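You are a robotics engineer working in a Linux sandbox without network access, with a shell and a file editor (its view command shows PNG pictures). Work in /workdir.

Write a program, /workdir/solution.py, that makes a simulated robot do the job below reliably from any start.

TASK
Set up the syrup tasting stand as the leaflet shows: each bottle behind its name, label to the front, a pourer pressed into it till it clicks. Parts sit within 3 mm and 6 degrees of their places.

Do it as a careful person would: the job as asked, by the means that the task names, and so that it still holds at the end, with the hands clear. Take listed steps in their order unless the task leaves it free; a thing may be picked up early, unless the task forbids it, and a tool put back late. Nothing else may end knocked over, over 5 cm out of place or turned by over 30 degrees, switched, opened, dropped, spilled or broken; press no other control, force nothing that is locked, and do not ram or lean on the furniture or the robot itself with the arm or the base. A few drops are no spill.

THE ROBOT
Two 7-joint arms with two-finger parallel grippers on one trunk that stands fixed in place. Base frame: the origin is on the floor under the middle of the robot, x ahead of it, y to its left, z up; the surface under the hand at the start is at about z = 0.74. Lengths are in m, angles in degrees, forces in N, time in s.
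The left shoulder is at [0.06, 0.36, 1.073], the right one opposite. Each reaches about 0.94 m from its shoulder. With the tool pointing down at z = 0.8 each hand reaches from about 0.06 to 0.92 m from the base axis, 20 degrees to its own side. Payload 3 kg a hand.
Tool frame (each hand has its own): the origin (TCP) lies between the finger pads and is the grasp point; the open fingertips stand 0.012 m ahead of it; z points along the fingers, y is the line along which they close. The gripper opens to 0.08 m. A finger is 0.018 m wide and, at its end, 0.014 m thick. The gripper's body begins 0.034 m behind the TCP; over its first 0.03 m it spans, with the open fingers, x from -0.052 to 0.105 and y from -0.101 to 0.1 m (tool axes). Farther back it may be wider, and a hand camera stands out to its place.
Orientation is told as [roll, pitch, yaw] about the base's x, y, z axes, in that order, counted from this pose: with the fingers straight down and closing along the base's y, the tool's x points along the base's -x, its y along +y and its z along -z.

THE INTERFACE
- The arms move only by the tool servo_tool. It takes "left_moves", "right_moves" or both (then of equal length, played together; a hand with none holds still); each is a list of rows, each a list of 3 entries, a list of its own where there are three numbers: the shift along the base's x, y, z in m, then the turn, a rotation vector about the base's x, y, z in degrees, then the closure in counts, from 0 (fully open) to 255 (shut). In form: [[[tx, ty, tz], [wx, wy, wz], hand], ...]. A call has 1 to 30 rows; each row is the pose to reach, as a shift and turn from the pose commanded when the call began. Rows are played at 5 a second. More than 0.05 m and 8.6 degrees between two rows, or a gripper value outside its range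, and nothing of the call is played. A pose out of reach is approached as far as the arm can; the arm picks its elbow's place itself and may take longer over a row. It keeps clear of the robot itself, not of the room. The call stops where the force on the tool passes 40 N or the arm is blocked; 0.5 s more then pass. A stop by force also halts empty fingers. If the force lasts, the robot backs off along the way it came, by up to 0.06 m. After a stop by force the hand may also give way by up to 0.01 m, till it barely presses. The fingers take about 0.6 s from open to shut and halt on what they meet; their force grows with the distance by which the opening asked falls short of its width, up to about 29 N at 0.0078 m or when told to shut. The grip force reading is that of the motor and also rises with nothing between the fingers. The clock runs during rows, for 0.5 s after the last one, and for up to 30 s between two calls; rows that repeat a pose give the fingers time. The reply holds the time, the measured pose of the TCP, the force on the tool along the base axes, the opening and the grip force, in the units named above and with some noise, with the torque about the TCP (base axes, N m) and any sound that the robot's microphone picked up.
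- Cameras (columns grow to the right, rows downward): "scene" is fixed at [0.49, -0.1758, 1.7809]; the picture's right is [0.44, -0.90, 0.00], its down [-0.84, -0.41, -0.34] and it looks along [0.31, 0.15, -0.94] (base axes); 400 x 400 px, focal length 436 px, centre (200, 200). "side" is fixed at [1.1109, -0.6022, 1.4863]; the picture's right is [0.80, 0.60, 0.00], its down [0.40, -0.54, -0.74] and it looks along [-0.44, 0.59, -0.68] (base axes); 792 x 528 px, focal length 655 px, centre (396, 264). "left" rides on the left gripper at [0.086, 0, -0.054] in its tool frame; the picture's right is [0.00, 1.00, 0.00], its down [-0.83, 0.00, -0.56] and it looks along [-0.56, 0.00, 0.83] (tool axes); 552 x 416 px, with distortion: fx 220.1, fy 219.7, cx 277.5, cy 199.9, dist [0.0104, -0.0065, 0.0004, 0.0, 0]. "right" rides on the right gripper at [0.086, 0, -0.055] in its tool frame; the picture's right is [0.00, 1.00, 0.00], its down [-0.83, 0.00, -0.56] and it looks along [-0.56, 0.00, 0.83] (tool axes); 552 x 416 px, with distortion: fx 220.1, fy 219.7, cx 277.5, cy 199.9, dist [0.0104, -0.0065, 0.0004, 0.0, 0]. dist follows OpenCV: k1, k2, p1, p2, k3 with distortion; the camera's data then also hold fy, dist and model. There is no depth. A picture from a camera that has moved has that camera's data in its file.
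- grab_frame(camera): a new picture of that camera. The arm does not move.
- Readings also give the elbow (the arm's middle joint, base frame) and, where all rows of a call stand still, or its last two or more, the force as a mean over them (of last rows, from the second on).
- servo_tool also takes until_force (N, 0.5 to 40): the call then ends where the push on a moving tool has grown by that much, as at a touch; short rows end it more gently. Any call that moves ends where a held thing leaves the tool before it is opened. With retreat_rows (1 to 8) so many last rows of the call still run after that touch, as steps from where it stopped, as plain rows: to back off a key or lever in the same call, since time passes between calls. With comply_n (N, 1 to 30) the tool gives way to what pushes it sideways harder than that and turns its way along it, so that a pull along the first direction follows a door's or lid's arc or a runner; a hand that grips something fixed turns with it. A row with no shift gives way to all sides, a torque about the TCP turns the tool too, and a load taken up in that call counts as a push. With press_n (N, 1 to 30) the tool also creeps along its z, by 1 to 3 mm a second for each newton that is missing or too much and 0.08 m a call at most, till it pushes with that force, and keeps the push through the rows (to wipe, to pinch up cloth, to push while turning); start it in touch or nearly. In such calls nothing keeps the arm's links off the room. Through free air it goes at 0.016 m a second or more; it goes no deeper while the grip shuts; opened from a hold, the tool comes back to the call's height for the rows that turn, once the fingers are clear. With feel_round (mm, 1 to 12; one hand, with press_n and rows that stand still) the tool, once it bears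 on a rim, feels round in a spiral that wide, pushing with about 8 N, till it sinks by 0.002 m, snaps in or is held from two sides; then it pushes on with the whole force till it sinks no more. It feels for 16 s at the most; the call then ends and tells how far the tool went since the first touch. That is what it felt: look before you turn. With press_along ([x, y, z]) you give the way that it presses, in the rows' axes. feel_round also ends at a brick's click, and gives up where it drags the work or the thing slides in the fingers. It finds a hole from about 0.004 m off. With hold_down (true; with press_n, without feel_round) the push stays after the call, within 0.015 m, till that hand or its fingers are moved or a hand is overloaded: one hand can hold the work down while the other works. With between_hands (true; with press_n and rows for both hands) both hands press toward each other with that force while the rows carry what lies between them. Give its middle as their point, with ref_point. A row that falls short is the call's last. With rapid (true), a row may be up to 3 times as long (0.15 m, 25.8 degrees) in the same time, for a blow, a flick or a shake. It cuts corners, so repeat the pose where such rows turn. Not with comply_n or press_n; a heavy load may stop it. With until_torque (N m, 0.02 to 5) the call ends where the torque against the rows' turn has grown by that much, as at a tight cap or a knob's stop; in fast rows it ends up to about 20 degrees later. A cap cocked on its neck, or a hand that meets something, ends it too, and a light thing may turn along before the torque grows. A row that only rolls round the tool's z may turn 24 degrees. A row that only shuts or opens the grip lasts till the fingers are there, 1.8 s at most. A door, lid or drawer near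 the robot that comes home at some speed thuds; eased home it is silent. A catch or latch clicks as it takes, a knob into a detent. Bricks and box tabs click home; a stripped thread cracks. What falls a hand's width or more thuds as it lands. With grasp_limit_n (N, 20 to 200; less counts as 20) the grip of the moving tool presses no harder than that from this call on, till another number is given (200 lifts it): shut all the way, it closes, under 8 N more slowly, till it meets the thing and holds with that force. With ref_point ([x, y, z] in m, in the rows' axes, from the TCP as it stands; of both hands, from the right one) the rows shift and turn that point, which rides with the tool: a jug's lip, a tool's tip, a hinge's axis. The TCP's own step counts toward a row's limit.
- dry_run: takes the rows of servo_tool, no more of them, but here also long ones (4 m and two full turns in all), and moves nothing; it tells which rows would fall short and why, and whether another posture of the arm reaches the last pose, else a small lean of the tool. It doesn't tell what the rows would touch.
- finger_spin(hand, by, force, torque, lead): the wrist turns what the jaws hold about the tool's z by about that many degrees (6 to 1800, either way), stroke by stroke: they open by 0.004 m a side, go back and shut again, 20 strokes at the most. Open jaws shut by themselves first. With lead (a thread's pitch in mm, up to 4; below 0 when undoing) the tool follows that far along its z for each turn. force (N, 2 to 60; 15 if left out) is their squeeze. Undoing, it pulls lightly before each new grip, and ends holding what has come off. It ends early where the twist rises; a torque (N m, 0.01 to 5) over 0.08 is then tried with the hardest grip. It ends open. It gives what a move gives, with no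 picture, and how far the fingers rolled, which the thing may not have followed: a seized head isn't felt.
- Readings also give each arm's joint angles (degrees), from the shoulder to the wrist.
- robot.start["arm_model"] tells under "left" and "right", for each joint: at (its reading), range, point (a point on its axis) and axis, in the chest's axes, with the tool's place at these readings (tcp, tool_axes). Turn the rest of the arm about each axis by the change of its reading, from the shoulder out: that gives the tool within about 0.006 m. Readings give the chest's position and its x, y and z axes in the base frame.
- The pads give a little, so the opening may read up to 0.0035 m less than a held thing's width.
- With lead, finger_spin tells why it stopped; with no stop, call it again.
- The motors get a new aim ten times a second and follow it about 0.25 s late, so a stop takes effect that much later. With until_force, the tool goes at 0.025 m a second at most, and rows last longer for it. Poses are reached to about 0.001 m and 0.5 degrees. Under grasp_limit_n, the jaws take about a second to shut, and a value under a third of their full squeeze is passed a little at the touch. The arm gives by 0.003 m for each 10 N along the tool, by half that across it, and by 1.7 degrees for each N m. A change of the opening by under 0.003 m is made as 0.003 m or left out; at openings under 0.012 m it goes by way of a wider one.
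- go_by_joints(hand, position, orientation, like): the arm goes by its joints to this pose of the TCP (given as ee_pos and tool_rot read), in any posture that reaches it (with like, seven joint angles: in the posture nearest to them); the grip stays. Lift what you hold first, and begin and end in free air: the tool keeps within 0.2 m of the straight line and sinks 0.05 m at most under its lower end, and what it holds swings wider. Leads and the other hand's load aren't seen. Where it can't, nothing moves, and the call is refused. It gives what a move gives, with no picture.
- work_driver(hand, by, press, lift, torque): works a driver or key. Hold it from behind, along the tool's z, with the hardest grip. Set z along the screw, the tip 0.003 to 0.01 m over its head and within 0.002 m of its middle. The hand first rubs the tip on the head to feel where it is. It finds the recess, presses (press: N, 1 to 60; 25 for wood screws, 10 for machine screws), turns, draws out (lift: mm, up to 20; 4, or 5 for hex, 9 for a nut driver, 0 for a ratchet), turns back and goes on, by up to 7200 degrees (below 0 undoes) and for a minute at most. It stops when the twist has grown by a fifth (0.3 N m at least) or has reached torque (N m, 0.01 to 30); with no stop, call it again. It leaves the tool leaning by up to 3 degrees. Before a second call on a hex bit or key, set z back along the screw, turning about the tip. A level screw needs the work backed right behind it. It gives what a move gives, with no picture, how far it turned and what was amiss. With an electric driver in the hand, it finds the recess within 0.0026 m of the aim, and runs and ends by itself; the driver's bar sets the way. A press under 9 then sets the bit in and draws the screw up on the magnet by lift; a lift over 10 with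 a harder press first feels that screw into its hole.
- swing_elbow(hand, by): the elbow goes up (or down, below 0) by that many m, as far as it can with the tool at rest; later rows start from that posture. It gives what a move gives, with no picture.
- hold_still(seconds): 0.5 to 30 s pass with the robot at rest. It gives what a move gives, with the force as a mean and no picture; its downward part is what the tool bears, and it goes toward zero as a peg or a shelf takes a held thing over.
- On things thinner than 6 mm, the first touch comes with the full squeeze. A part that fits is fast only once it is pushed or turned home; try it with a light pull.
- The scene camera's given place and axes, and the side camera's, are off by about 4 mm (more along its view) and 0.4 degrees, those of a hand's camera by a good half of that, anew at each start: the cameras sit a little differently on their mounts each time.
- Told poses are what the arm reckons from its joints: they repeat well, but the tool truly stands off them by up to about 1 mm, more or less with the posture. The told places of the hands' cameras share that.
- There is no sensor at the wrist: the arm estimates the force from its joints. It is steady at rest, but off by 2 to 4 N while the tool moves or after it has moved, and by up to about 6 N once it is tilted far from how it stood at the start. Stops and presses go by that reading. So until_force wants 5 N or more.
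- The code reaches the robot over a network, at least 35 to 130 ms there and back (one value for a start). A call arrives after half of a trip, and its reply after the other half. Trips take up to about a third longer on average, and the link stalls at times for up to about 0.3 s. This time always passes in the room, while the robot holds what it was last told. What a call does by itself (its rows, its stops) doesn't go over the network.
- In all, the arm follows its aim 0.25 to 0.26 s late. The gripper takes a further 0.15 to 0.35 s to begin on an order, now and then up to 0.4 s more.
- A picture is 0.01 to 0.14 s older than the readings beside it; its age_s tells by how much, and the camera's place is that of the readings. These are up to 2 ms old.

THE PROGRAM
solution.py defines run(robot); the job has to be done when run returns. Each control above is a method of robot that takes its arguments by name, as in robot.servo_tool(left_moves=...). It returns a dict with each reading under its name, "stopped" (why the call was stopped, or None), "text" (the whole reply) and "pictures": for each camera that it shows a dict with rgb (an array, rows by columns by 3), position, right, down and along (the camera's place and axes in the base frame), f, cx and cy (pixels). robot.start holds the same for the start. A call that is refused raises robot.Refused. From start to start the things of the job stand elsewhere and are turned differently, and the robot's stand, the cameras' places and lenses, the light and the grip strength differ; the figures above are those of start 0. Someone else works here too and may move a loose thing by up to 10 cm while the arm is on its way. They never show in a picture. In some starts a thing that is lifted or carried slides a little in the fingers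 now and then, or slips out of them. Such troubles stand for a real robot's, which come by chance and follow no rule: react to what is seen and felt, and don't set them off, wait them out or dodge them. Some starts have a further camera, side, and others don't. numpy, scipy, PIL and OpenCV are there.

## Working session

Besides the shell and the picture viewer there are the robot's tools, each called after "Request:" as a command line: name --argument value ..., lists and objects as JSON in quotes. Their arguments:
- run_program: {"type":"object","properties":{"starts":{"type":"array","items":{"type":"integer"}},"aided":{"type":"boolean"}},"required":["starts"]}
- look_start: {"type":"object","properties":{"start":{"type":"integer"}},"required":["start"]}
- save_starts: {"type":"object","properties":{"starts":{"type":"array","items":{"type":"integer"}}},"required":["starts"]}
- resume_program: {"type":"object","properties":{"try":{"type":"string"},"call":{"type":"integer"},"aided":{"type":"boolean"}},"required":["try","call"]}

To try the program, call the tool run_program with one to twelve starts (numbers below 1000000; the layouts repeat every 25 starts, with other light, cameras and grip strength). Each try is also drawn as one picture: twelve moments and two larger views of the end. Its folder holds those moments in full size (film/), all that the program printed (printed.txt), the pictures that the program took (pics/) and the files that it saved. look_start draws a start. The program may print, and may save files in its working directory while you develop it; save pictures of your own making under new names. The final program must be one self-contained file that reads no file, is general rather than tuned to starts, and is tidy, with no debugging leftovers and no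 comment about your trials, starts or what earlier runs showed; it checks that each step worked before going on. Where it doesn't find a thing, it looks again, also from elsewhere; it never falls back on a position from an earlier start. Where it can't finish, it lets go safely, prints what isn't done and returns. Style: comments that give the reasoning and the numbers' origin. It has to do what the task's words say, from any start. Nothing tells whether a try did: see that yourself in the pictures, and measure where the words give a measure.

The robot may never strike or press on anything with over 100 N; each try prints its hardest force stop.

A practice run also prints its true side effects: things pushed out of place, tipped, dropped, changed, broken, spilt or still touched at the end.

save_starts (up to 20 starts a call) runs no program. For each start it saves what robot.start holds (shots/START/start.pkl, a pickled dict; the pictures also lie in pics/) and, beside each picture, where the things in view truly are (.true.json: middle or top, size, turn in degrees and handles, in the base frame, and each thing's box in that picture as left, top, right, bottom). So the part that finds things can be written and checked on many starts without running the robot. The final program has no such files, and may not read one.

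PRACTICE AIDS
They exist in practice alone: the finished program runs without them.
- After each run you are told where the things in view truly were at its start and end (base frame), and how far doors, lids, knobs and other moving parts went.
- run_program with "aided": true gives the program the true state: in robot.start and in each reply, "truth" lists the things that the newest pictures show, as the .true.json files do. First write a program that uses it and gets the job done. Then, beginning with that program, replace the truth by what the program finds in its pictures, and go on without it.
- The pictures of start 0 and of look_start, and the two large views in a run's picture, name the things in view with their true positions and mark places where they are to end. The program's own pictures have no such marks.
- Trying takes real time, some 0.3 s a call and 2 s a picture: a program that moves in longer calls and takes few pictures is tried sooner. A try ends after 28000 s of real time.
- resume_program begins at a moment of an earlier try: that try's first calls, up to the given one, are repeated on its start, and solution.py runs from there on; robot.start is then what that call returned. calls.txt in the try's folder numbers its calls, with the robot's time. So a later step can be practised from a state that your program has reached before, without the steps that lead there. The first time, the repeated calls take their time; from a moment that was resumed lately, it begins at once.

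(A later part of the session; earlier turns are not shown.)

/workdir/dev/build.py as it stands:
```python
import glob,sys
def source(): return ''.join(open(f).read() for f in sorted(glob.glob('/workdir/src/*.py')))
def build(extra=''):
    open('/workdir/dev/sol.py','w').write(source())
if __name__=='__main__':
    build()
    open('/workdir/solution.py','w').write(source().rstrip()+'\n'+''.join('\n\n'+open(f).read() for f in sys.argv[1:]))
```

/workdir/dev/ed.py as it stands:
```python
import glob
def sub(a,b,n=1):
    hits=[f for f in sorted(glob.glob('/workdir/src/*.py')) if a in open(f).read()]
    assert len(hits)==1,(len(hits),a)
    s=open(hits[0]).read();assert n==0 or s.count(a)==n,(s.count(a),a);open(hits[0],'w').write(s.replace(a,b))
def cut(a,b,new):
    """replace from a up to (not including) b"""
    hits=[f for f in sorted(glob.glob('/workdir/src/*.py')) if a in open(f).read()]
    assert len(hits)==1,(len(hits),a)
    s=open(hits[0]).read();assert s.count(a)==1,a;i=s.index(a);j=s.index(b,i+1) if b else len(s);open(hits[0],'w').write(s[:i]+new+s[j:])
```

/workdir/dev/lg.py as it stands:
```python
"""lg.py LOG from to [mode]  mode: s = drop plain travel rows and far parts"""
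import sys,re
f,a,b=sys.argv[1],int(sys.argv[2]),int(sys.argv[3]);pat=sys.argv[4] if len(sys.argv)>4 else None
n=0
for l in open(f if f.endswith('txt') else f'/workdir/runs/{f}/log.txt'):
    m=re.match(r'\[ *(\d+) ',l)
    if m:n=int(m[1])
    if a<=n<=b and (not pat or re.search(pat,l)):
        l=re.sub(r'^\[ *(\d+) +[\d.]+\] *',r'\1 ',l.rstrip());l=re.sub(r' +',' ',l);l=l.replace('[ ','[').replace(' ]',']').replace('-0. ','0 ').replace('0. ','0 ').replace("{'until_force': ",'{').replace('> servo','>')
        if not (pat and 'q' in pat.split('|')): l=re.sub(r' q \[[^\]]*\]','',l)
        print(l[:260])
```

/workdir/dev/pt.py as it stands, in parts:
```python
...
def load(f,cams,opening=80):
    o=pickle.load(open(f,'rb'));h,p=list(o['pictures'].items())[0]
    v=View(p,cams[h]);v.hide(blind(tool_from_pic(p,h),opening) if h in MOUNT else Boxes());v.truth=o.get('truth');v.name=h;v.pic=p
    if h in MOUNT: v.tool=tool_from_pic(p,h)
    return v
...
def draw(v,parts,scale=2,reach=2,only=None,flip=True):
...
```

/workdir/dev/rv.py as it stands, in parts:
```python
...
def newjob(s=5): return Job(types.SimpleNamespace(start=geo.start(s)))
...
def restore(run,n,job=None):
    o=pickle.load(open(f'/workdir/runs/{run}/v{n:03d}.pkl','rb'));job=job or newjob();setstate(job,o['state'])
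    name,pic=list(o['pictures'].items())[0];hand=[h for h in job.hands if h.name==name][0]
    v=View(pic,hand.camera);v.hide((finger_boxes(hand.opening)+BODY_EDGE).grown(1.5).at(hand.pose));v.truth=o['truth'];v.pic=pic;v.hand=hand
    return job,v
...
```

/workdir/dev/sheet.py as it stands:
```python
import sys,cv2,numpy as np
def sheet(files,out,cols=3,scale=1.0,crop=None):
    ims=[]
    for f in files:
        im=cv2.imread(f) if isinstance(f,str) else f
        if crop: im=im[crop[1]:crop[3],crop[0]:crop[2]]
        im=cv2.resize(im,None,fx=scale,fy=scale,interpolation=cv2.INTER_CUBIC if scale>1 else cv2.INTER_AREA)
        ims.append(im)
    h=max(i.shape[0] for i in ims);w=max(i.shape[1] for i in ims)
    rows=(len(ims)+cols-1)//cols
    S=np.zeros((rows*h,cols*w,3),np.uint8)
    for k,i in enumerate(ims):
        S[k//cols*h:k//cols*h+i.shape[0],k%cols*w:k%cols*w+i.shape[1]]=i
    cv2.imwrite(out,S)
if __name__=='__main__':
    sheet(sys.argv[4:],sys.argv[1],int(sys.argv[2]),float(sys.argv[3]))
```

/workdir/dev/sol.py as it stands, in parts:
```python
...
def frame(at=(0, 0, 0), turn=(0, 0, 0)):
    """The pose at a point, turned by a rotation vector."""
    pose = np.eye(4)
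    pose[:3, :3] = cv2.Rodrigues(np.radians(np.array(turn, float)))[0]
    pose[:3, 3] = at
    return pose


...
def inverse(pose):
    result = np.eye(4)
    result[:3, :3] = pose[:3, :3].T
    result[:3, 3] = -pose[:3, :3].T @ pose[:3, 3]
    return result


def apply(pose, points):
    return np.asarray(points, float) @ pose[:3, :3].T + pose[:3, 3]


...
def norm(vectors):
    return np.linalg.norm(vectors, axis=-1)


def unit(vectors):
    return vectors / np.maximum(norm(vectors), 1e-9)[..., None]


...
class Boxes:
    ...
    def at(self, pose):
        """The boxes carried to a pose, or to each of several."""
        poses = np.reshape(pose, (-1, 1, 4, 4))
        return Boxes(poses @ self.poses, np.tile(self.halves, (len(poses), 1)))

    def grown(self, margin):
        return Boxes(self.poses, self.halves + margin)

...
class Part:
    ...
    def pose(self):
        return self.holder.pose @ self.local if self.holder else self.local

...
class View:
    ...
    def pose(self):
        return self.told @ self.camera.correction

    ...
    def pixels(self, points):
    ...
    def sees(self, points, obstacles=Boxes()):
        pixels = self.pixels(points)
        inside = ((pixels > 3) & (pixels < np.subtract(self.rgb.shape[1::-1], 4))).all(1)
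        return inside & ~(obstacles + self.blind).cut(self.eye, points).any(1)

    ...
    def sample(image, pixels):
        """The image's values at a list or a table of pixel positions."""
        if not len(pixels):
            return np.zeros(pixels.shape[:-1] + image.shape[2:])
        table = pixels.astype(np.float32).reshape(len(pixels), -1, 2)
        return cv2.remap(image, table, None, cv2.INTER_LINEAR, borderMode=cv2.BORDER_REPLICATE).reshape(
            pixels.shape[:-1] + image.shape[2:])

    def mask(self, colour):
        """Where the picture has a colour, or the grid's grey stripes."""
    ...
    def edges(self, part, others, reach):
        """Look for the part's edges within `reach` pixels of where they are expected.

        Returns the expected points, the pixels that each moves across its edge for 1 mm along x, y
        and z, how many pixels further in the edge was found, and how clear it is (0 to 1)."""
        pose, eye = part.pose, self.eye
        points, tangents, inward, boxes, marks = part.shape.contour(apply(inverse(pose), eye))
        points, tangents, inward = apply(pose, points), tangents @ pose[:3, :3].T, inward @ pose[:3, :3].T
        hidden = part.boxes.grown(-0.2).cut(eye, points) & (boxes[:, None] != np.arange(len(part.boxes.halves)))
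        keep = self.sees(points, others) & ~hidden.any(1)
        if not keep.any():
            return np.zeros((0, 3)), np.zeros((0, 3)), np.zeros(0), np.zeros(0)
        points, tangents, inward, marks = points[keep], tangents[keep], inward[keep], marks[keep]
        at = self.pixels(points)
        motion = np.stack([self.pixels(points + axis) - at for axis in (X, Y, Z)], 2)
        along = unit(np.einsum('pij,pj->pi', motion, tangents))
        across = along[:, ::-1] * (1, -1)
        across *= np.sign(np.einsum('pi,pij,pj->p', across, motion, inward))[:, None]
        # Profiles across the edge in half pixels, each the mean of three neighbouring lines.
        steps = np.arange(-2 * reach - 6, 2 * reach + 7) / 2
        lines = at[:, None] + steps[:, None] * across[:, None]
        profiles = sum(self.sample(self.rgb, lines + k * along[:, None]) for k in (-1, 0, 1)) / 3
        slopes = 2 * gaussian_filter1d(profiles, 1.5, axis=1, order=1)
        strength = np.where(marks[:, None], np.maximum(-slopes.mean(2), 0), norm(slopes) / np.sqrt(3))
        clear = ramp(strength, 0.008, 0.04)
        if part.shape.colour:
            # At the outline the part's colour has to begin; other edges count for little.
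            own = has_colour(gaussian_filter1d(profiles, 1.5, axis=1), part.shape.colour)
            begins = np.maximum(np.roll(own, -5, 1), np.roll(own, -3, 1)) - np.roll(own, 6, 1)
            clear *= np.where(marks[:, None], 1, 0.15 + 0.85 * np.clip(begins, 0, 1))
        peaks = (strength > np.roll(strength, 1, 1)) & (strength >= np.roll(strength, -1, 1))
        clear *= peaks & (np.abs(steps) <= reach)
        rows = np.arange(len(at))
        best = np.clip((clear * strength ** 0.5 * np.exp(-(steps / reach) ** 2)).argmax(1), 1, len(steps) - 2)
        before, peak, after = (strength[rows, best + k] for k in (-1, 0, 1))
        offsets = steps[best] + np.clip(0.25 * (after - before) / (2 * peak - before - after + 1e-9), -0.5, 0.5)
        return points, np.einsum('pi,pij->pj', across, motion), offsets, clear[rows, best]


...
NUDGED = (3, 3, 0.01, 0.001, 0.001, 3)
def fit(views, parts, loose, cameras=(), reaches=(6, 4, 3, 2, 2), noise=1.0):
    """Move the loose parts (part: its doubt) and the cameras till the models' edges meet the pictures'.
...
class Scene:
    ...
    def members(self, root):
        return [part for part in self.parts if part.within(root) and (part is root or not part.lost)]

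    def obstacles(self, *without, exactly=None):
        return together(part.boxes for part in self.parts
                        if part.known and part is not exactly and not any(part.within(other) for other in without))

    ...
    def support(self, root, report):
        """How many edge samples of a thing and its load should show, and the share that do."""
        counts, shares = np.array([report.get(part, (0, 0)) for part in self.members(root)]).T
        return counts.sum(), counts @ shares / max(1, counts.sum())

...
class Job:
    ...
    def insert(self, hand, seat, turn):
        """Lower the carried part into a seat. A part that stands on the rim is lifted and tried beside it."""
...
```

```bash
cd /workdir; grep -h "jaws" runs/012_start5/log.txt runs/012_start7/log.txt runs/012_start10/log.txt runs/012_start0/log.txt| sed 's/  */ /g' | cut -c1-170 | head -70
```

```text
[ 37 74.3] fit 1v #13: jaws d[-0.4 0. -0.4][-0.1 0. -0. ] n456 s0.99 E[-0.1 0.5 -0.1] 180.0 t0
[ 37 74.3] fit 1v #13: jaws d[-0.4 0. -0.4][-0. 0. -0.] n456 s0.99 E[-0.1 0.5 -0.1] 180.0 t0
[ 42 81.3] fit 1v #14: jaws d[-0. -0.4 -0. ][-0.1 0.2 -0.4] n456 s0.86 E[-0.7 0.6 0.3] 179.9 t1
[ 42 81.3] fit 1v #14: jaws d[-0. -0. -0.][-0. 0.2 -0.1] n456 s0.98 E[-0.4 0.6 0.3] 179.5 t1
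[ 81 154.0] fit 1v #22: jaws d[-1.8 -0.1 -0.1][ 0.1 -2. -0.4] n114 s0.32 E[-1.1 -0.3 0.1] -0.1 t0
[ 81 154.0] fit 1v #22: jaws d[-0.1 -0. 0.1][-0. -0.1 -0. ] n118 s0.28 E[ 1.2 -0.1 0.5] -0.5 t0
[ 97 184.4] fit 1v #24: jaws d[-3.3 0.1 1.6][ 0. -0.2 0.6] n100 s0.37 E[-0.2 -1.8 -1.1] 0.5 t0
[ 97 184.4] fit 1v #24: jaws d[-0.1 0.1 0.1][-0. -0. 0.] n98 s0.26 E[-0.6 1.4 0.4] 1.1 t0
[ 102 192.0] fit 1v #25: jaws d[-2.4 -0. 0.9][-0.1 -1.1 0. ] n98 s0.39 E[-0.3 -1.5 -0.5] 0.5 t1
[ 102 192.0] fit 1v #25: jaws d[-0. 0. 0.1][ 0. -0. 0.] n98 s0.28 E[-0.6 1.2 0.2] 0.6 t1
[ 107 199.4] fit 1v #26: jaws d[-1.9 -0.1 0.5][ 0.1 1.5 -0.7] n97 s0.33 E[-0.7 0.2 0.3] 0.9 t0
[ 107 199.4] fit 1v #26: jaws d[0. 0. 0.3][ 0. -0. 0.] n101 s0.30 E[-0.8 1.6 0.5] 0.2 t0
[ 112 206.5] fit 1v #27: jaws d[-2.4 -0. 0.5][-0.1 -1.3 -0. ] n98 s0.34 E[ 0.4 -2. -0.6] 0.2 t0
[ 112 206.5] fit 1v #27: jaws d[-0. 0. 0.][ 0. -0. 0.] n101 s0.28 E[ 0. 0.9 -0.1] 0.1 t0
[ 127 233.8] fit 1v #29: jaws d[-3.4 0.1 1.2][0.1 1.2 0.2] n96 s0.26 E[ 0.1 -1.5 -1. ] -0.0 t0
[ 127 233.8] fit 1v #29: jaws d[-0.2 0.1 0.2][-0. -0.1 0.1] n98 s0.19 E[-0.2 1.2 -0. ] 0.1 t0
[ 132 241.0] fit 1v #30: jaws d[-2.9 -0. 0.7][ 0.1 1.1 -0.2] n97 s0.29 E[-0.5 -1.5 -0.8] 0.3 t0
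[ 132 241.0] fit 1v #30: jaws d[-0.1 0. 0.1][-0. -0. 0.] n98 s0.23 E[-0.7 0.8 -0.1] 0.0 t0
[ 137 248.3] fit 1v #31: jaws d[-3. 0. 0.4][ 0. -0.1 -0. ] n96 s0.24 E[-0.1 -2.4 -0.1] 0.1 t0
[ 137 248.3] fit 1v #31: jaws d[-0.1 0. -0.1][-0. -0. 0.] n100 s0.23 E[-0.5 0.6 0.3] 0.0 t0
[ 142 255.4] fit 1v #32: jaws d[-2.8 -0. 0.5][ 0.1 0.5 -0.3] n97 s0.27 E[ 0.3 -1.1 -0.2] 0.5 t0
[ 142 255.4] fit 1v #32: jaws d[-0.1 0. 0.1][-0. -0. 0.] n98 s0.19 E[0. 1.4 0.2] 0.2 t0
[ 158 288.7] fit 1v #34: jaws d[-2.7 0.1 1.7][0.1 2.2 0.2] n97 s0.77 E[ 0.1 -2. -1.7] 0.2 t0
[ 158 288.7] fit 1v #34: jaws d[-0.1 -0.1 0.1][ 0. -0. -0.1] n98 s0.60 E[-0.4 -0.2 -0.2] 0.4 t0
[ 174 314.8] fit 1v #36: jaws d[ 0.7 0.1 -0.3][-0. -0.1 0.3] n98 s0.78 E[-0.3 1.5 -0.2] -0.2 t0
[ 174 314.8] fit 1v #36: jaws d[0.3 0.1 0.1][-0. 0.1 0.1] n98 s0.76 E[-0.2 1.2 -0.5] 0.0 t0
[ 179 322.5] fit 1v #37: jaws d[ 0.5 0. -0.1][ 0. -0.3 0.1] n98 s0.78 E[-0.5 0.9 -0. ] -0.1 t1
[ 179 322.5] fit 1v #37: jaws d[ 0.2 0. -0.1][-0. -0. 0.] n98 s0.80 E[-0.5 0.7 -0.1] 0.0 t1
[ 184 330.0] fit 1v #38: jaws d[-2. -0.2 0.2][-0.2 2. -0.5] n97 s0.76 E[-0.1 0.1 -0.3] 1.0 t0
[ 184 330.0] fit 1v #38: jaws d[0.1 0. 0. ][ 0. -0. -0.] n98 s0.78 E[-0.1 1.5 -0.2] 0.5 t0
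[ 189 337.2] fit 1v #39: jaws d[-1.8 -0.2 -0.1][-0.2 1.9 -0.5] n98 s0.74 E[-0.4 0.4 0. ] 0.6 t0
[ 189 337.2] fit 1v #39: jaws d[ 0.1 -0. -0. ][ 0. -0.1 -0. ] n98 s0.77 E[-0.4 1.6 -0.1] 0.0 t0
[ 212 382.9] fit 1v #43: jaws d[ 2.5 0. -1.3][-0. -5.1 -0. ] n35 s0.80 E[-0.7 -0.5 0.7] -0.7 t1
[ 212 382.9] fit 1v #43: jaws d[-0.1 0. -0.3][-0. -0. -0.] n40 s0.50 E[ 0.9 -0.5 -0.3] -0.7 t1
[ 234 416.2] fit 1v #45: jaws d[ 3.1 0. -1.8][-0. -4.7 0. ] n36 s0.78 E[-1. -0.2 1.5] -0.4 t1
[ 234 416.2] fit 1v #45: jaws d[ 0. 0. -0.1][-0. 0. -0.] n41 s0.54 E[ 1.2 0.1 -0.3] -0.4 t1
[ 257 452.3] fit 1v #47: jaws d[ 2.8 0. -1.8][-0. -5.1 0. ] n34 s0.79 E[-0.9 0.1 1. ] 0.7 t0
[ 257 452.3] fit 1v #47: jaws d[-0.1 0. -0.4][-0. -0. 0.] n40 s0.50 E[ 1. 0.3 -0.4] 0.7 t0
[ 278 489.2] fit 1v #49: jaws d[ 2.2 0. -0.8][-0. -4.5 -0. ] n37 s0.62 E[ 1.4 -0.5 0.7] -0.4 t1
[ 278 489.2] fit 1v #49: jaws d[0.1 0. 0.1][-0. 0. -0.] n41 s0.37 E[ 0.1 -0.6 -0.3] -0.4 t1
[ 302 530.0] fit 1v #51: jaws d[ 2.5 0. -1.2][-0. -5. -0.] n35 s0.80 E[-1.5 0. 1.3] 0.3 t1
[ 302 530.0] fit 1v #51: jaws d[-0.1 0. -0.2][-0. -0. -0.] n40 s0.53 E[0.2 0.2 0.3] 0.3 t1
[ 332 586.4] fit 1v #55: jaws d[-0.4 0. -0.1][ 0.1 0.1 -0. ] n146 s0.92 E[1.3 0.4 0.8] 0.5 t0
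[ 332 586.4] fit 1v #55: jaws d[-0.1 -0. -0.2][ 0.1 -0.1 -0. ] n146 s0.93 E[1.2 0.4 0.9] 0.4 t0
[ 346 612.9] fit 1v #57: jaws d[-0.2 -0. -0.3][-0. -0. 0.4] n152 s0.86 E[ 1.1 -0.4 0.7] -0.1 t0
[ 346 612.9] fit 1v #57: jaws d[-0.1 0. -0.3][-0.1 -0. 0.1] n152 s0.86 E[ 1. -0.4 0.7] 0.2 t0
[ 40 76.1] fit 1v #14: jaws d[ 0.8 0.1 -0.1][-0.1 0.2 0.2] n469 s0.96 E[0.6 0.5 1.3] -0.4 t0
[ 40 76.1] fit 1v #14: jaws d[ 0.8 0.1 -0. ][-0. 0.2 0.2] n469 s0.96 E[0.5 0.5 1.3] -0.4 t0
[ 45 83.1] fit 1v #15: jaws d[ 0.1 -0. -0. ][-0. -0.3 0.1] n467 s0.96 E[0.6 0.6 1. ] 0.2 t0
[ 45 83.1] fit 1v #15: jaws d[ 0.1 -0. -0. ][-0. -0.3 0.1] n467 s0.96 E[0.6 0.6 1. ] 0.2 t0
[ 50 90.5] fit 1v #16: jaws d[ 0.2 -0. -0.1][-0. -1.2 0.2] n445 s0.95 E[-0. 0.2 0.6] 0.2 t1
[ 50 90.5] fit 1v #16: jaws d[ 0.2 -0. -0.1][-0. -1.2 0.2] n445 s0.95 E[-0. 0.2 0.6] 0.2 t1
[ 55 98.0] fit 1v #17: jaws d[ 0.1 0. -0. ][-0.1 -1.1 -0.1] n442 s0.94 E[0.2 1. 0.6] -0.5 t1
[ 55 98.0] fit 1v #17: jaws d[ 0.1 0. -0. ][-0. -1. -0.1] n442 s0.94 E[0.2 1. 0.6] -0.5 t1
[ 139 259.3] fit 1v #37: jaws d[-0.4 0.1 -0.8][-0.1 1.1 0.2] n99 s0.68 E[-0.2 1. 1.4] -0.5 t0
[ 139 259.3] fit 1v #37: jaws d[ 0.1 0.1 -0.2][-0.1 0.2 0.1] n99 s0.67 E[-0.4 1. 0.9] -0.3 t0
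[ 60 121.9] fit 1v #20: jaws d[ 0.2 0. -0.6][ 0.1 -0.2 -0.3] n334 s0.88 E[0.4 0.2 0.7] 0.4 t0
[ 60 121.9] fit 1v #20: jaws d[ 0.2 -0. -0.6][ 0. -0.2 -0.3] n334 s0.88 E[0.4 0.2 0.6] 0.4 t0
[ 32 63.7] fit 1v #12: jaws d[0.4 0.7 0.3][-0.1 0.1 0.5] n430 s0.84 E[-0.4 -1.6 -0. ] 179.2 t0
[ 32 63.7] fit 1v #12: jaws d[0.4 0.1 0.3][-0. 0.1 0. ] n431 s0.92 E[-0.5 -1. -0. ] 179.7 t0
```

```bash
cd /workdir; cat > dev/crop.py <<'E'
"""crop.py out x0 y0 x1 y1 scale cols RUN n n ... (in 180-degree-rotated picture coordinates); draws overlay next to plain"""
import sys;sys.path.insert(0,'/workdir/dev')
from rv import *
out=sys.argv[1];x0,y0,x1,y1,sc,cols=map(int,sys.argv[2:8]);ims=[]
for a in sys.argv[8:]:
    if not a.isdigit(): run=a;continue
    job,v=restore(run,int(a));im=draw(v,job.scene.parts,sc);ims.append(im[y0*sc:y1*sc,x0*sc:x1*sc])
sheet(ims,out,cols,1)
E
cat dev/pt.py | head -40; python3 dev/crop.py v/a.png 190 70 360 260 3 3 012_start5 22 24 34 36 43 55
```

```text
import sys;sys.path.insert(0,'/workdir/dev')
import build;build.build()
import sol
from sol import *
import pickle,time,glob
from sheet import sheet
np.set_printoptions(precision=2,suppress=True,linewidth=200)
MOUNT={'left':(85.5,0,-54.3),'right':(85.6,0,-55.5)}
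def tool_from_pic(p,h):
    Ct=np.array([[0,1,0],[-0.8268,0,-0.5625],[-0.5625,0,0.8268]]).T
    R=np.array([p['right'],p['down'],p['along']]).T@Ct.T
    T=np.eye(4);T[:3,:3]=R;T[:3,3]=1000*p['position']-R@MOUNT[h];return T
def blind(tool,opening):
    return (finger_boxes(opening)+BODY_EDGE).grown(1.5).at(tool)
def load(f,cams,opening=80):
    o=pickle.load(open(f,'rb'));h,p=list(o['pictures'].items())[0]
    v=View(p,cams[h]);v.hide(blind(tool_from_pic(p,h),opening) if h in MOUNT else Boxes());v.truth=o.get('truth');v.name=h;v.pic=p
    if h in MOUNT: v.tool=tool_from_pic(p,h)
    return v
def newcams(): return {'left':Camera(2.5,.25),'right':Camera(2.5,.25),'scene':Camera(5,.4),'side':Camera(5,.4)}
def shape_of(n):
    if 'bottle' in n: return bottle_shape(n.split()[0])
    return {'tasting stand base':base_shape,'sign post':post_shape,'drip grid':grid_shape,'tasting sign':sign_shape,'syrup pourer':pourer_shape,
     'pourer block':lambda:wooden_block(140,90,20),'sign rest':lambda:wooden_block(120,44,20),'post block':lambda:wooden_block(130,50,24)}[n]()
def true_parts(views):
    T={}
    for v in views:
        for t in v.truth: T[t['name'],tuple(np.round(t['centre'],2))]=t
    P=[]
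    for t in T.values():
        c=np.array(t['centre'])*1000;z=t['foot_top_z'][0]*1000
        p=Part(t['name'],shape_of(t['name']),standing(c[0],c[1],z,t['yaw']))
        if 'syrup' in t['name']: p.local=p.local@frame((0,.5,0))
        p.true=p.local.copy();P.append(p)
    return P
def draw(v,parts,scale=2,reach=2,only=None,flip=True):
    im=cv2.resize(np.clip(v.rgb[...,::-1]*200,0,255).astype(np.uint8),None,fx=scale,fy=scale,interpolation=cv2.INTER_CUBIC)
    parts=[p for p in parts if p.known]
    for p in only or parts:
        pts,g,off,cl=v.edges(p,together(o.boxes.grown(1) for o in parts if o is not p),reach)
```

View /workdir/v/a.png

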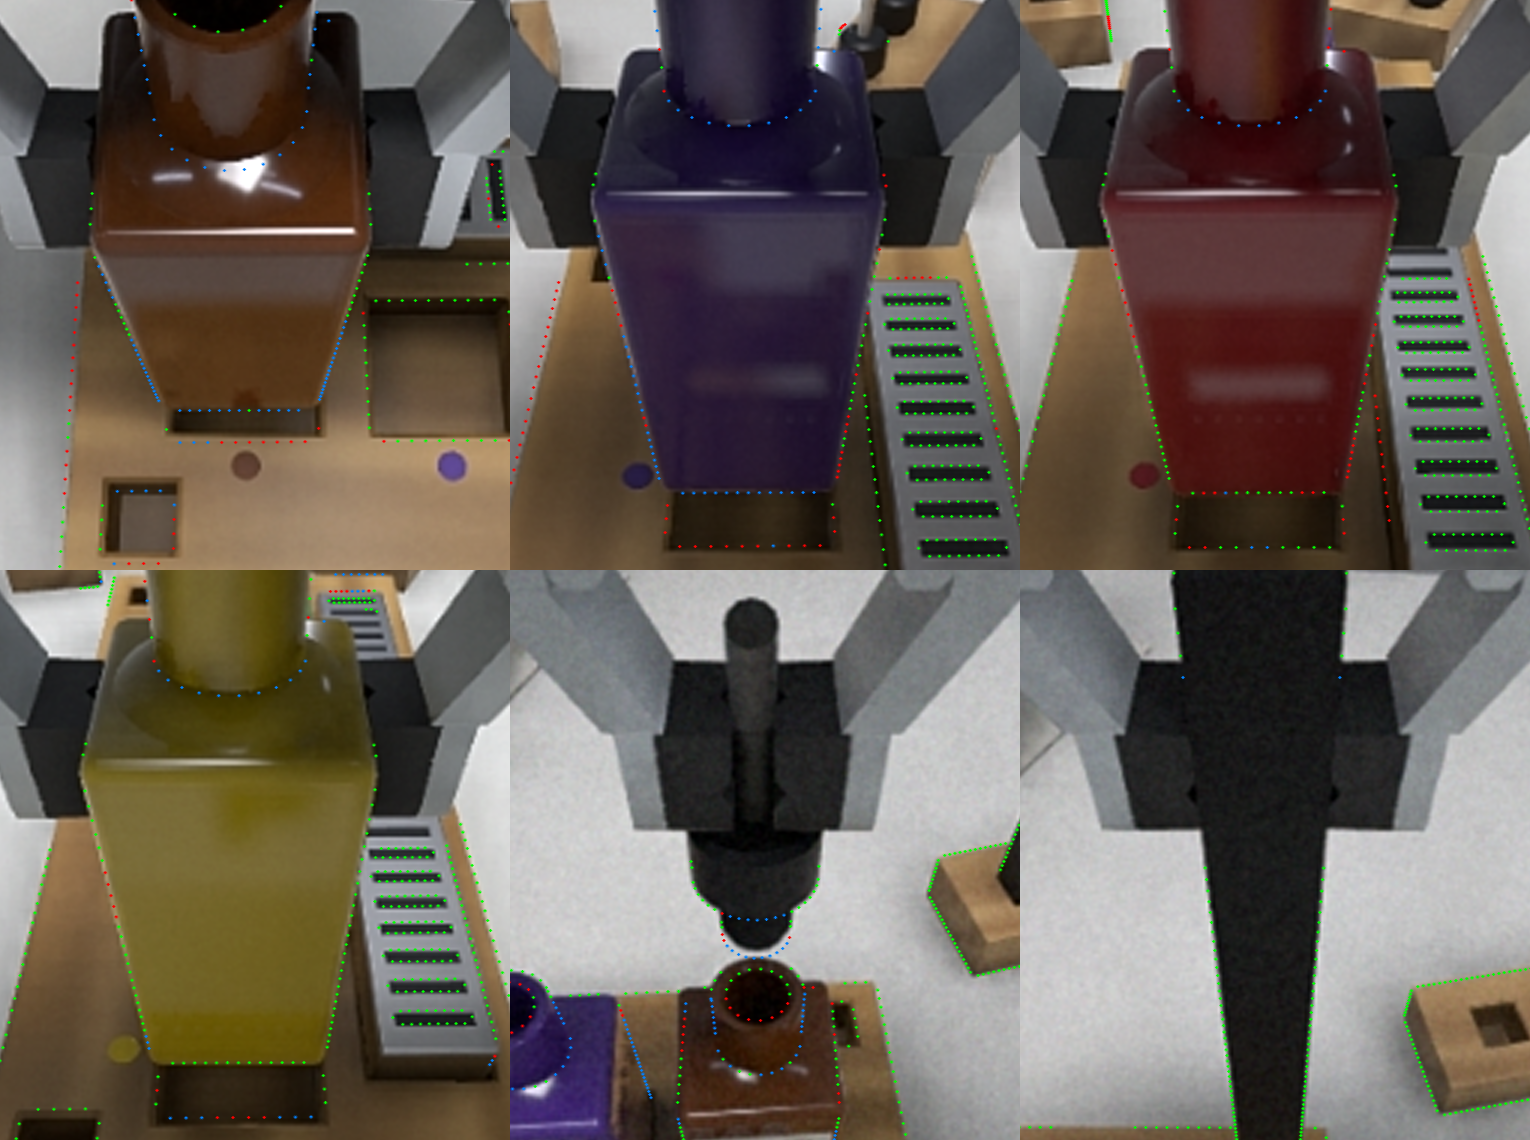

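```bash
cd /workdir; cat > /tmp/a.py <<'E'
import sys;sys.path.insert(0,'/workdir/dev')
from rv import *
for n in range(36,52):
    try: job,v=restore('012_start7',n)
    except Exception as e: break
    t=[t for t in v.truth if 'lemon' in t['name']]
    h=job.hands[0]
    if t: print(n,v.hand.name,h.pose[:3,3],apply(inverse(h.pose),1000*np.array(t[0]['centre'])),t[0].get('tilt'),h.opening)
E
python3 /tmp/a.py; python3 dev/lg.py 012_start7 158 170 '>|take|fill|look|!|jaws' | head -50; python3 -c "
import pickle;print(pickle.load(open('/workdir/runs/012_start7/v038.pkl','rb'))['truth'][0])"
```

```text
36 left [591.06 160.42 871.92] [-0.09 -0.79 82.92] 0 80.19999999999999
37 left [703.68  67.9  856.66] [-0.51 -0.73 20.66] 0 38.4
38 left [699.4  170.47 926.09] [-0.67 -0.51 21.09] 0 38.4
39 left [740.99 189.87 957.79] [-0.69  0.29 20.24] 20 38.4
40 right [ 449.8  519.3 1050.2] [-0.13 -0.3  20.2 ] 0 38.4
41 right [ 449.8  519.3 1050.2] [-0.13 -0.3  20.2 ] 0 38.4
42 right [ 449.8  519.3 1050.2] [-0.13 -0.3  20.2 ] 0 38.4
43 right [ 449.8  519.3 1050.2] [-0.13 -0.3  20.2 ] 0 38.4
44 right [ 449.8  519.3 1050.2] [-0.13 -0.3  20.2 ] 0 38.4
45 left [608.63 173.33 897.93] [-0.35 -0.28 20.32] 20 38.4
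46 left [719.87 242.87 898.  ] [-1.26  0.1  19.61] 20 38.4
158 > l 13r [609. 172.6 897.9] [0 -20.2 -0.5] F [-0.1 -1. -1.8] w38.4
159 look #45 left (608.6,173.3,897.9 y-0.4 l20.3) open 38.4
159 look_at . . .
160 > l 4r [609.2 173.1 938.8] [0 -20.2 -0.5] F [-0.5 -1. -1.2] w38.4
161 > l 18r [719.9 242.2 938.] [-0.2 -20.1 -119.4] F [-0.1 -2. -1.1] w38.4
162 > l 3r [719.9 242.2 898.2] [-0.2 -20.1 -119.9] F [-0.4 -0.2 0.2] w38.4
163 look #46 left (719.9,242.9,898.0 y-119.9 l20.0) open 38.4
164 > l 5r [801.3 183.3 885.1] [-0.2 -20 -112.4] F [-0.1 -0.2 -2.5] w38.4
165 > l 18r [703.6 69.4 857.5] [-0.1 -0.2 -17.1] F [1.4 -0.9 1.2] w21.3 stopped in row 18 (left hand): the held thing left the tool; the commanded pose is now the measured one
165 ! the left hand was stopped on its way
165 ! the left hand was stopped on its way
165 ! the left hand was stopped on its way
166 > l 6r [607. 129. 970.9] [0.1 0.1 -9.7] F [0 -2. -2.3] w20.5
167 > l 13r [449.8 520.8 1049.9] [0 0.1 -0.2] F [1.7 -1.2 -2.4] w20.5
168 > r 3r [450.2 -520.5 1050.3] [0 0.1 -0.1] F [-1.3 -2. 1.6] w80.2
{'name': 'tasting stand base', 'centre': [0.665, -0.038, 0.753], 'size': [0.32, 0.136, 0.026], 'yaw': -107.0, 'tilt': 0, 'foot_top_z': [0.74, 0.766]}
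```

```bash
cd /workdir; cat > /tmp/e.py <<'E'
import sys;sys.path.insert(0,'/workdir/dev')
from ed import *
sub('''        """Look for the part's edges within `reach` pixels of where they are expected.

        Returns the expected points, the pixels that each moves across its edge for 1 mm along x, y
        and z, how many pixels further in the edge was found, and how clear it is (0 to 1)."""''',
'''        """Look for the part's edges within `reach` steps of where they are expected.

        A step is a pixel, or from close by the 0.8 mm to which the shapes are true. Returns the expected
        points, the steps that each moves across its edge for 1 mm along x, y and z, how many steps
        further in the edge was found, and how clear it is (0 to 1)."""''')
sub('''        # Profiles across the edge in half pixels, each the mean of three neighbouring lines.
        steps = np.arange(-2 * reach - 6, 2 * reach + 7) / 2
        lines = at[:, None] + steps[:, None] * across[:, None]
''','''        size = np.maximum(0.8 * self.focal[0] / norm(points - eye), 1)[:, None]
        # Profiles across the edge in half steps, each the mean of three neighbouring lines.
        steps = np.arange(-2 * reach - 6, 2 * reach + 7) / 2
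        lines = at[:, None] + steps[:, None] * (size * across)[:, None]
''')
sub("return points, np.einsum('pi,pij->pj', across, motion), offsets, clear[rows, best]","return points, np.einsum('pi,pij->pj', across / size, motion), offsets, clear[rows, best]")
E
python3 /tmp/e.py; cat > dev/ws.py <<'E'
"""support statistics of unperturbed and perturbed roots over logged views"""
import sys;sys.path.insert(0,'/workdir/dev')
from rv import *
import glob
rng=np.random.default_rng(0);rows=[]
def colour_share(S,root,v):
    got=[]
    for part in S.members(root):
        for colour,pts,w in part.shape.probes:
            if w>0:
                p=apply(part.pose,pts);p=p[v.sees(p,S.obstacles(part).grown(2))]
                got+=list(v.sample(v.mask(colour),v.pixels(p)))
    return len(got),np.mean(got) if got else 0
job=newjob()
for run in sys.argv[1:]:
  for f in sorted(glob.glob(f'/workdir/runs/{run}/v*.pkl'))[10:]:
    n=int(f[-7:-4]);job,v=restore(run,n,job);S=job.scene
    roots=[p for p in S.parts if p.known and p.holder is None and p is not S.leaflet]
    before={p:p.local for p in roots}
    rep=fit([v],S.parts,dict.fromkeys(roots,NUDGED))
    for r in roots:
        c,s=S.support(r,rep)
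        if c<20: continue
        k,cs=colour_share(S,r,v);d=norm(v.eye-r.pose[:3,3])
        good=r.local
        r.local=frame((*(unit(rng.normal(size=2))*rng.uniform(30,100)),0))@good@frame(turn=(0,0,rng.uniform(-20,20)))
        c2,s2=S.support(r,fit([v],S.parts,{r:NUDGED}));k2,cs2=colour_share(S,r,v);r.local=good
        rows.append((run,n,r.name,c,s,k,cs,d,norm((good-before[r])[:3,3]),c2,s2,k2,cs2))
pickle.dump(rows,open('/tmp/ws.pkl','wb'))
E
time python3 dev/ws.py 012_start5 012_start7 012_start0 012_start10; cat > /tmp/b.py <<'E'
import pickle,numpy as np
R=pickle.load(open('/tmp/ws.pkl','rb'))
for name in sorted({r[2] for r in R}):
    A=np.array([r[3:] for r in R if r[2]==name],float);a=A[A[:,0]>=40];b=A[A[:,6]>=40]
    q=lambda x:np.round(np.percentile(x,[0,5,25,50,95,100]),2) if len(x) else ''
    print(f'{name:15s}',len(a),'edge',q(a[:,1]),'col',q(a[a[:,2]>=5,3]),'move',q(a[:,5])[3:],'\n      moved edge',q(b[:,7]),'col',q(b[b[:,8]>=5,9]))
E
python3 /tmp/b.py
```

```text
base            162 edge [0.3  0.58 0.73 0.84 0.93 0.98] col [0.   0.49 0.8  0.87 1.   1.  ] move [0.99 2.97 7.25] 
      moved edge [0.   0.02 0.06 0.13 0.31 0.68] col [0.   0.02 0.13 0.22 0.68 1.  ]
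caramel bottle  92 edge [0.07 0.2  0.35 0.4  0.64 0.89] col [0.59 0.69 0.77 0.82 0.98 1.  ] move [0.59 2.23 3.88] 
      moved edge [0.   0.   0.   0.03 0.16 0.23] col [0.   0.   0.   0.   0.49 0.79]
drip grid       13 edge [0.62 0.73 0.88 0.93 0.97 0.98] col [0.54 0.55 0.69 0.84 1.   1.  ] move [0.78 2.08 2.46] 
      moved edge [0.   0.02 0.05 0.06 0.43 0.72] col [0.   0.   0.   0.   0.41 0.76]
grape bottle    66 edge [0.23 0.25 0.28 0.54 0.8  1.  ] col [0.66 0.81 0.83 0.88 1.   1.  ] move [0.67 1.49 1.73] 
      moved edge [0.   0.   0.   0.02 0.16 0.27] col [0.   0.   0.   0.   0.46 0.58]
lemon bottle    103 edge [0.16 0.34 0.48 0.54 0.82 0.9 ] col [0.6  0.6  0.9  0.93 1.   1.  ] move [1.06 3.2  3.59] 
      moved edge [0.   0.   0.   0.02 0.16 0.34] col [0.   0.   0.   0.   0.52 1.  ]
mint bottle     108 edge [0.23 0.31 0.46 0.5  0.83 1.  ] col [0.55 0.78 0.88 0.98 1.   1.  ] move [1.37 3.39 5.32] 
      moved edge [0.   0.   0.   0.02 0.21 0.68] col [0.   0.   0.   0.   0.63 1.  ]
post block      65 edge [0.   0.45 0.84 0.94 1.   1.  ] col [0.4  0.74 0.82 0.88 0.98 1.  ] move [1.27 3.57 5.14] 
      moved edge [0.   0.   0.   0.   0.42 0.73] col [0.   0.   0.01 0.18 0.78 1.  ]
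pourer block    37 edge [0.58 0.63 0.74 0.86 1.   1.  ] col [0.54 0.73 0.82 0.89 1.   1.  ] move [0.95 3.75 3.87] 
      moved edge [0.   0.   0.   0.02 0.28 0.46] col [0.   0.   0.17 0.22 0.54 0.61]
rose bottle     57 edge [0.2  0.42 0.57 0.68 0.77 0.84] col [0.81 0.91 1.   1.   1.   1.  ] move [1.27 3.45 6.13] 
      moved edge [0.   0.   0.   0.02 0.25 0.63] col [0.   0.   0.   0.09 0.71 1.  ]
sign rest       129 edge [0.28 0.61 0.77 0.86 1.   1.  ] col [0.34 0.6  0.66 0.81 1.   1.  ] move [0.93 2.69 4.8 ] 
      moved edge [0.   0.   0.01 0.05 0.41 0.62] col [0.   0.   0.09 0.27 0.75 0.94]
real	1m22.322s
user	2m0.772s
sys	0m1.019s
```

```bash
cd /workdir; grep -n "look #5[2-7]" runs/012_start5/log.txt; python3 dev/crop.py v/a.png 200 60 350 260 4 3 012_start5 54 56 58 | tail -1;  python3 dev/rv.py v/b.png 2 1.3 012_start5 58 59 60 61
```

```text
766:[ 318  558.1]        look #52 left (643.4,-33.3,1030.8 y179.8 l0.0) open 80.0
774:[ 322  566.4]        look #53 left (582.0,-63.4,1101.1 y20.1 l0.4) open 80.0
799:[ 325  574.8]        look #54 right (820.3,-248.7,954.9 y18.0 l0.2) open 80.0
814:[ 332  586.4]          look #55 right (743.2,-164.9,940.2 y7.4 l0.4) open 17.9
833:[ 339  599.6]        look #56 right (842.0,-317.2,954.9 y18.4 l10.0) open 80.0
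848:[ 346  612.9]          look #57 right (709.0,114.4,939.9 y7.3 l10.0) open 17.9
```

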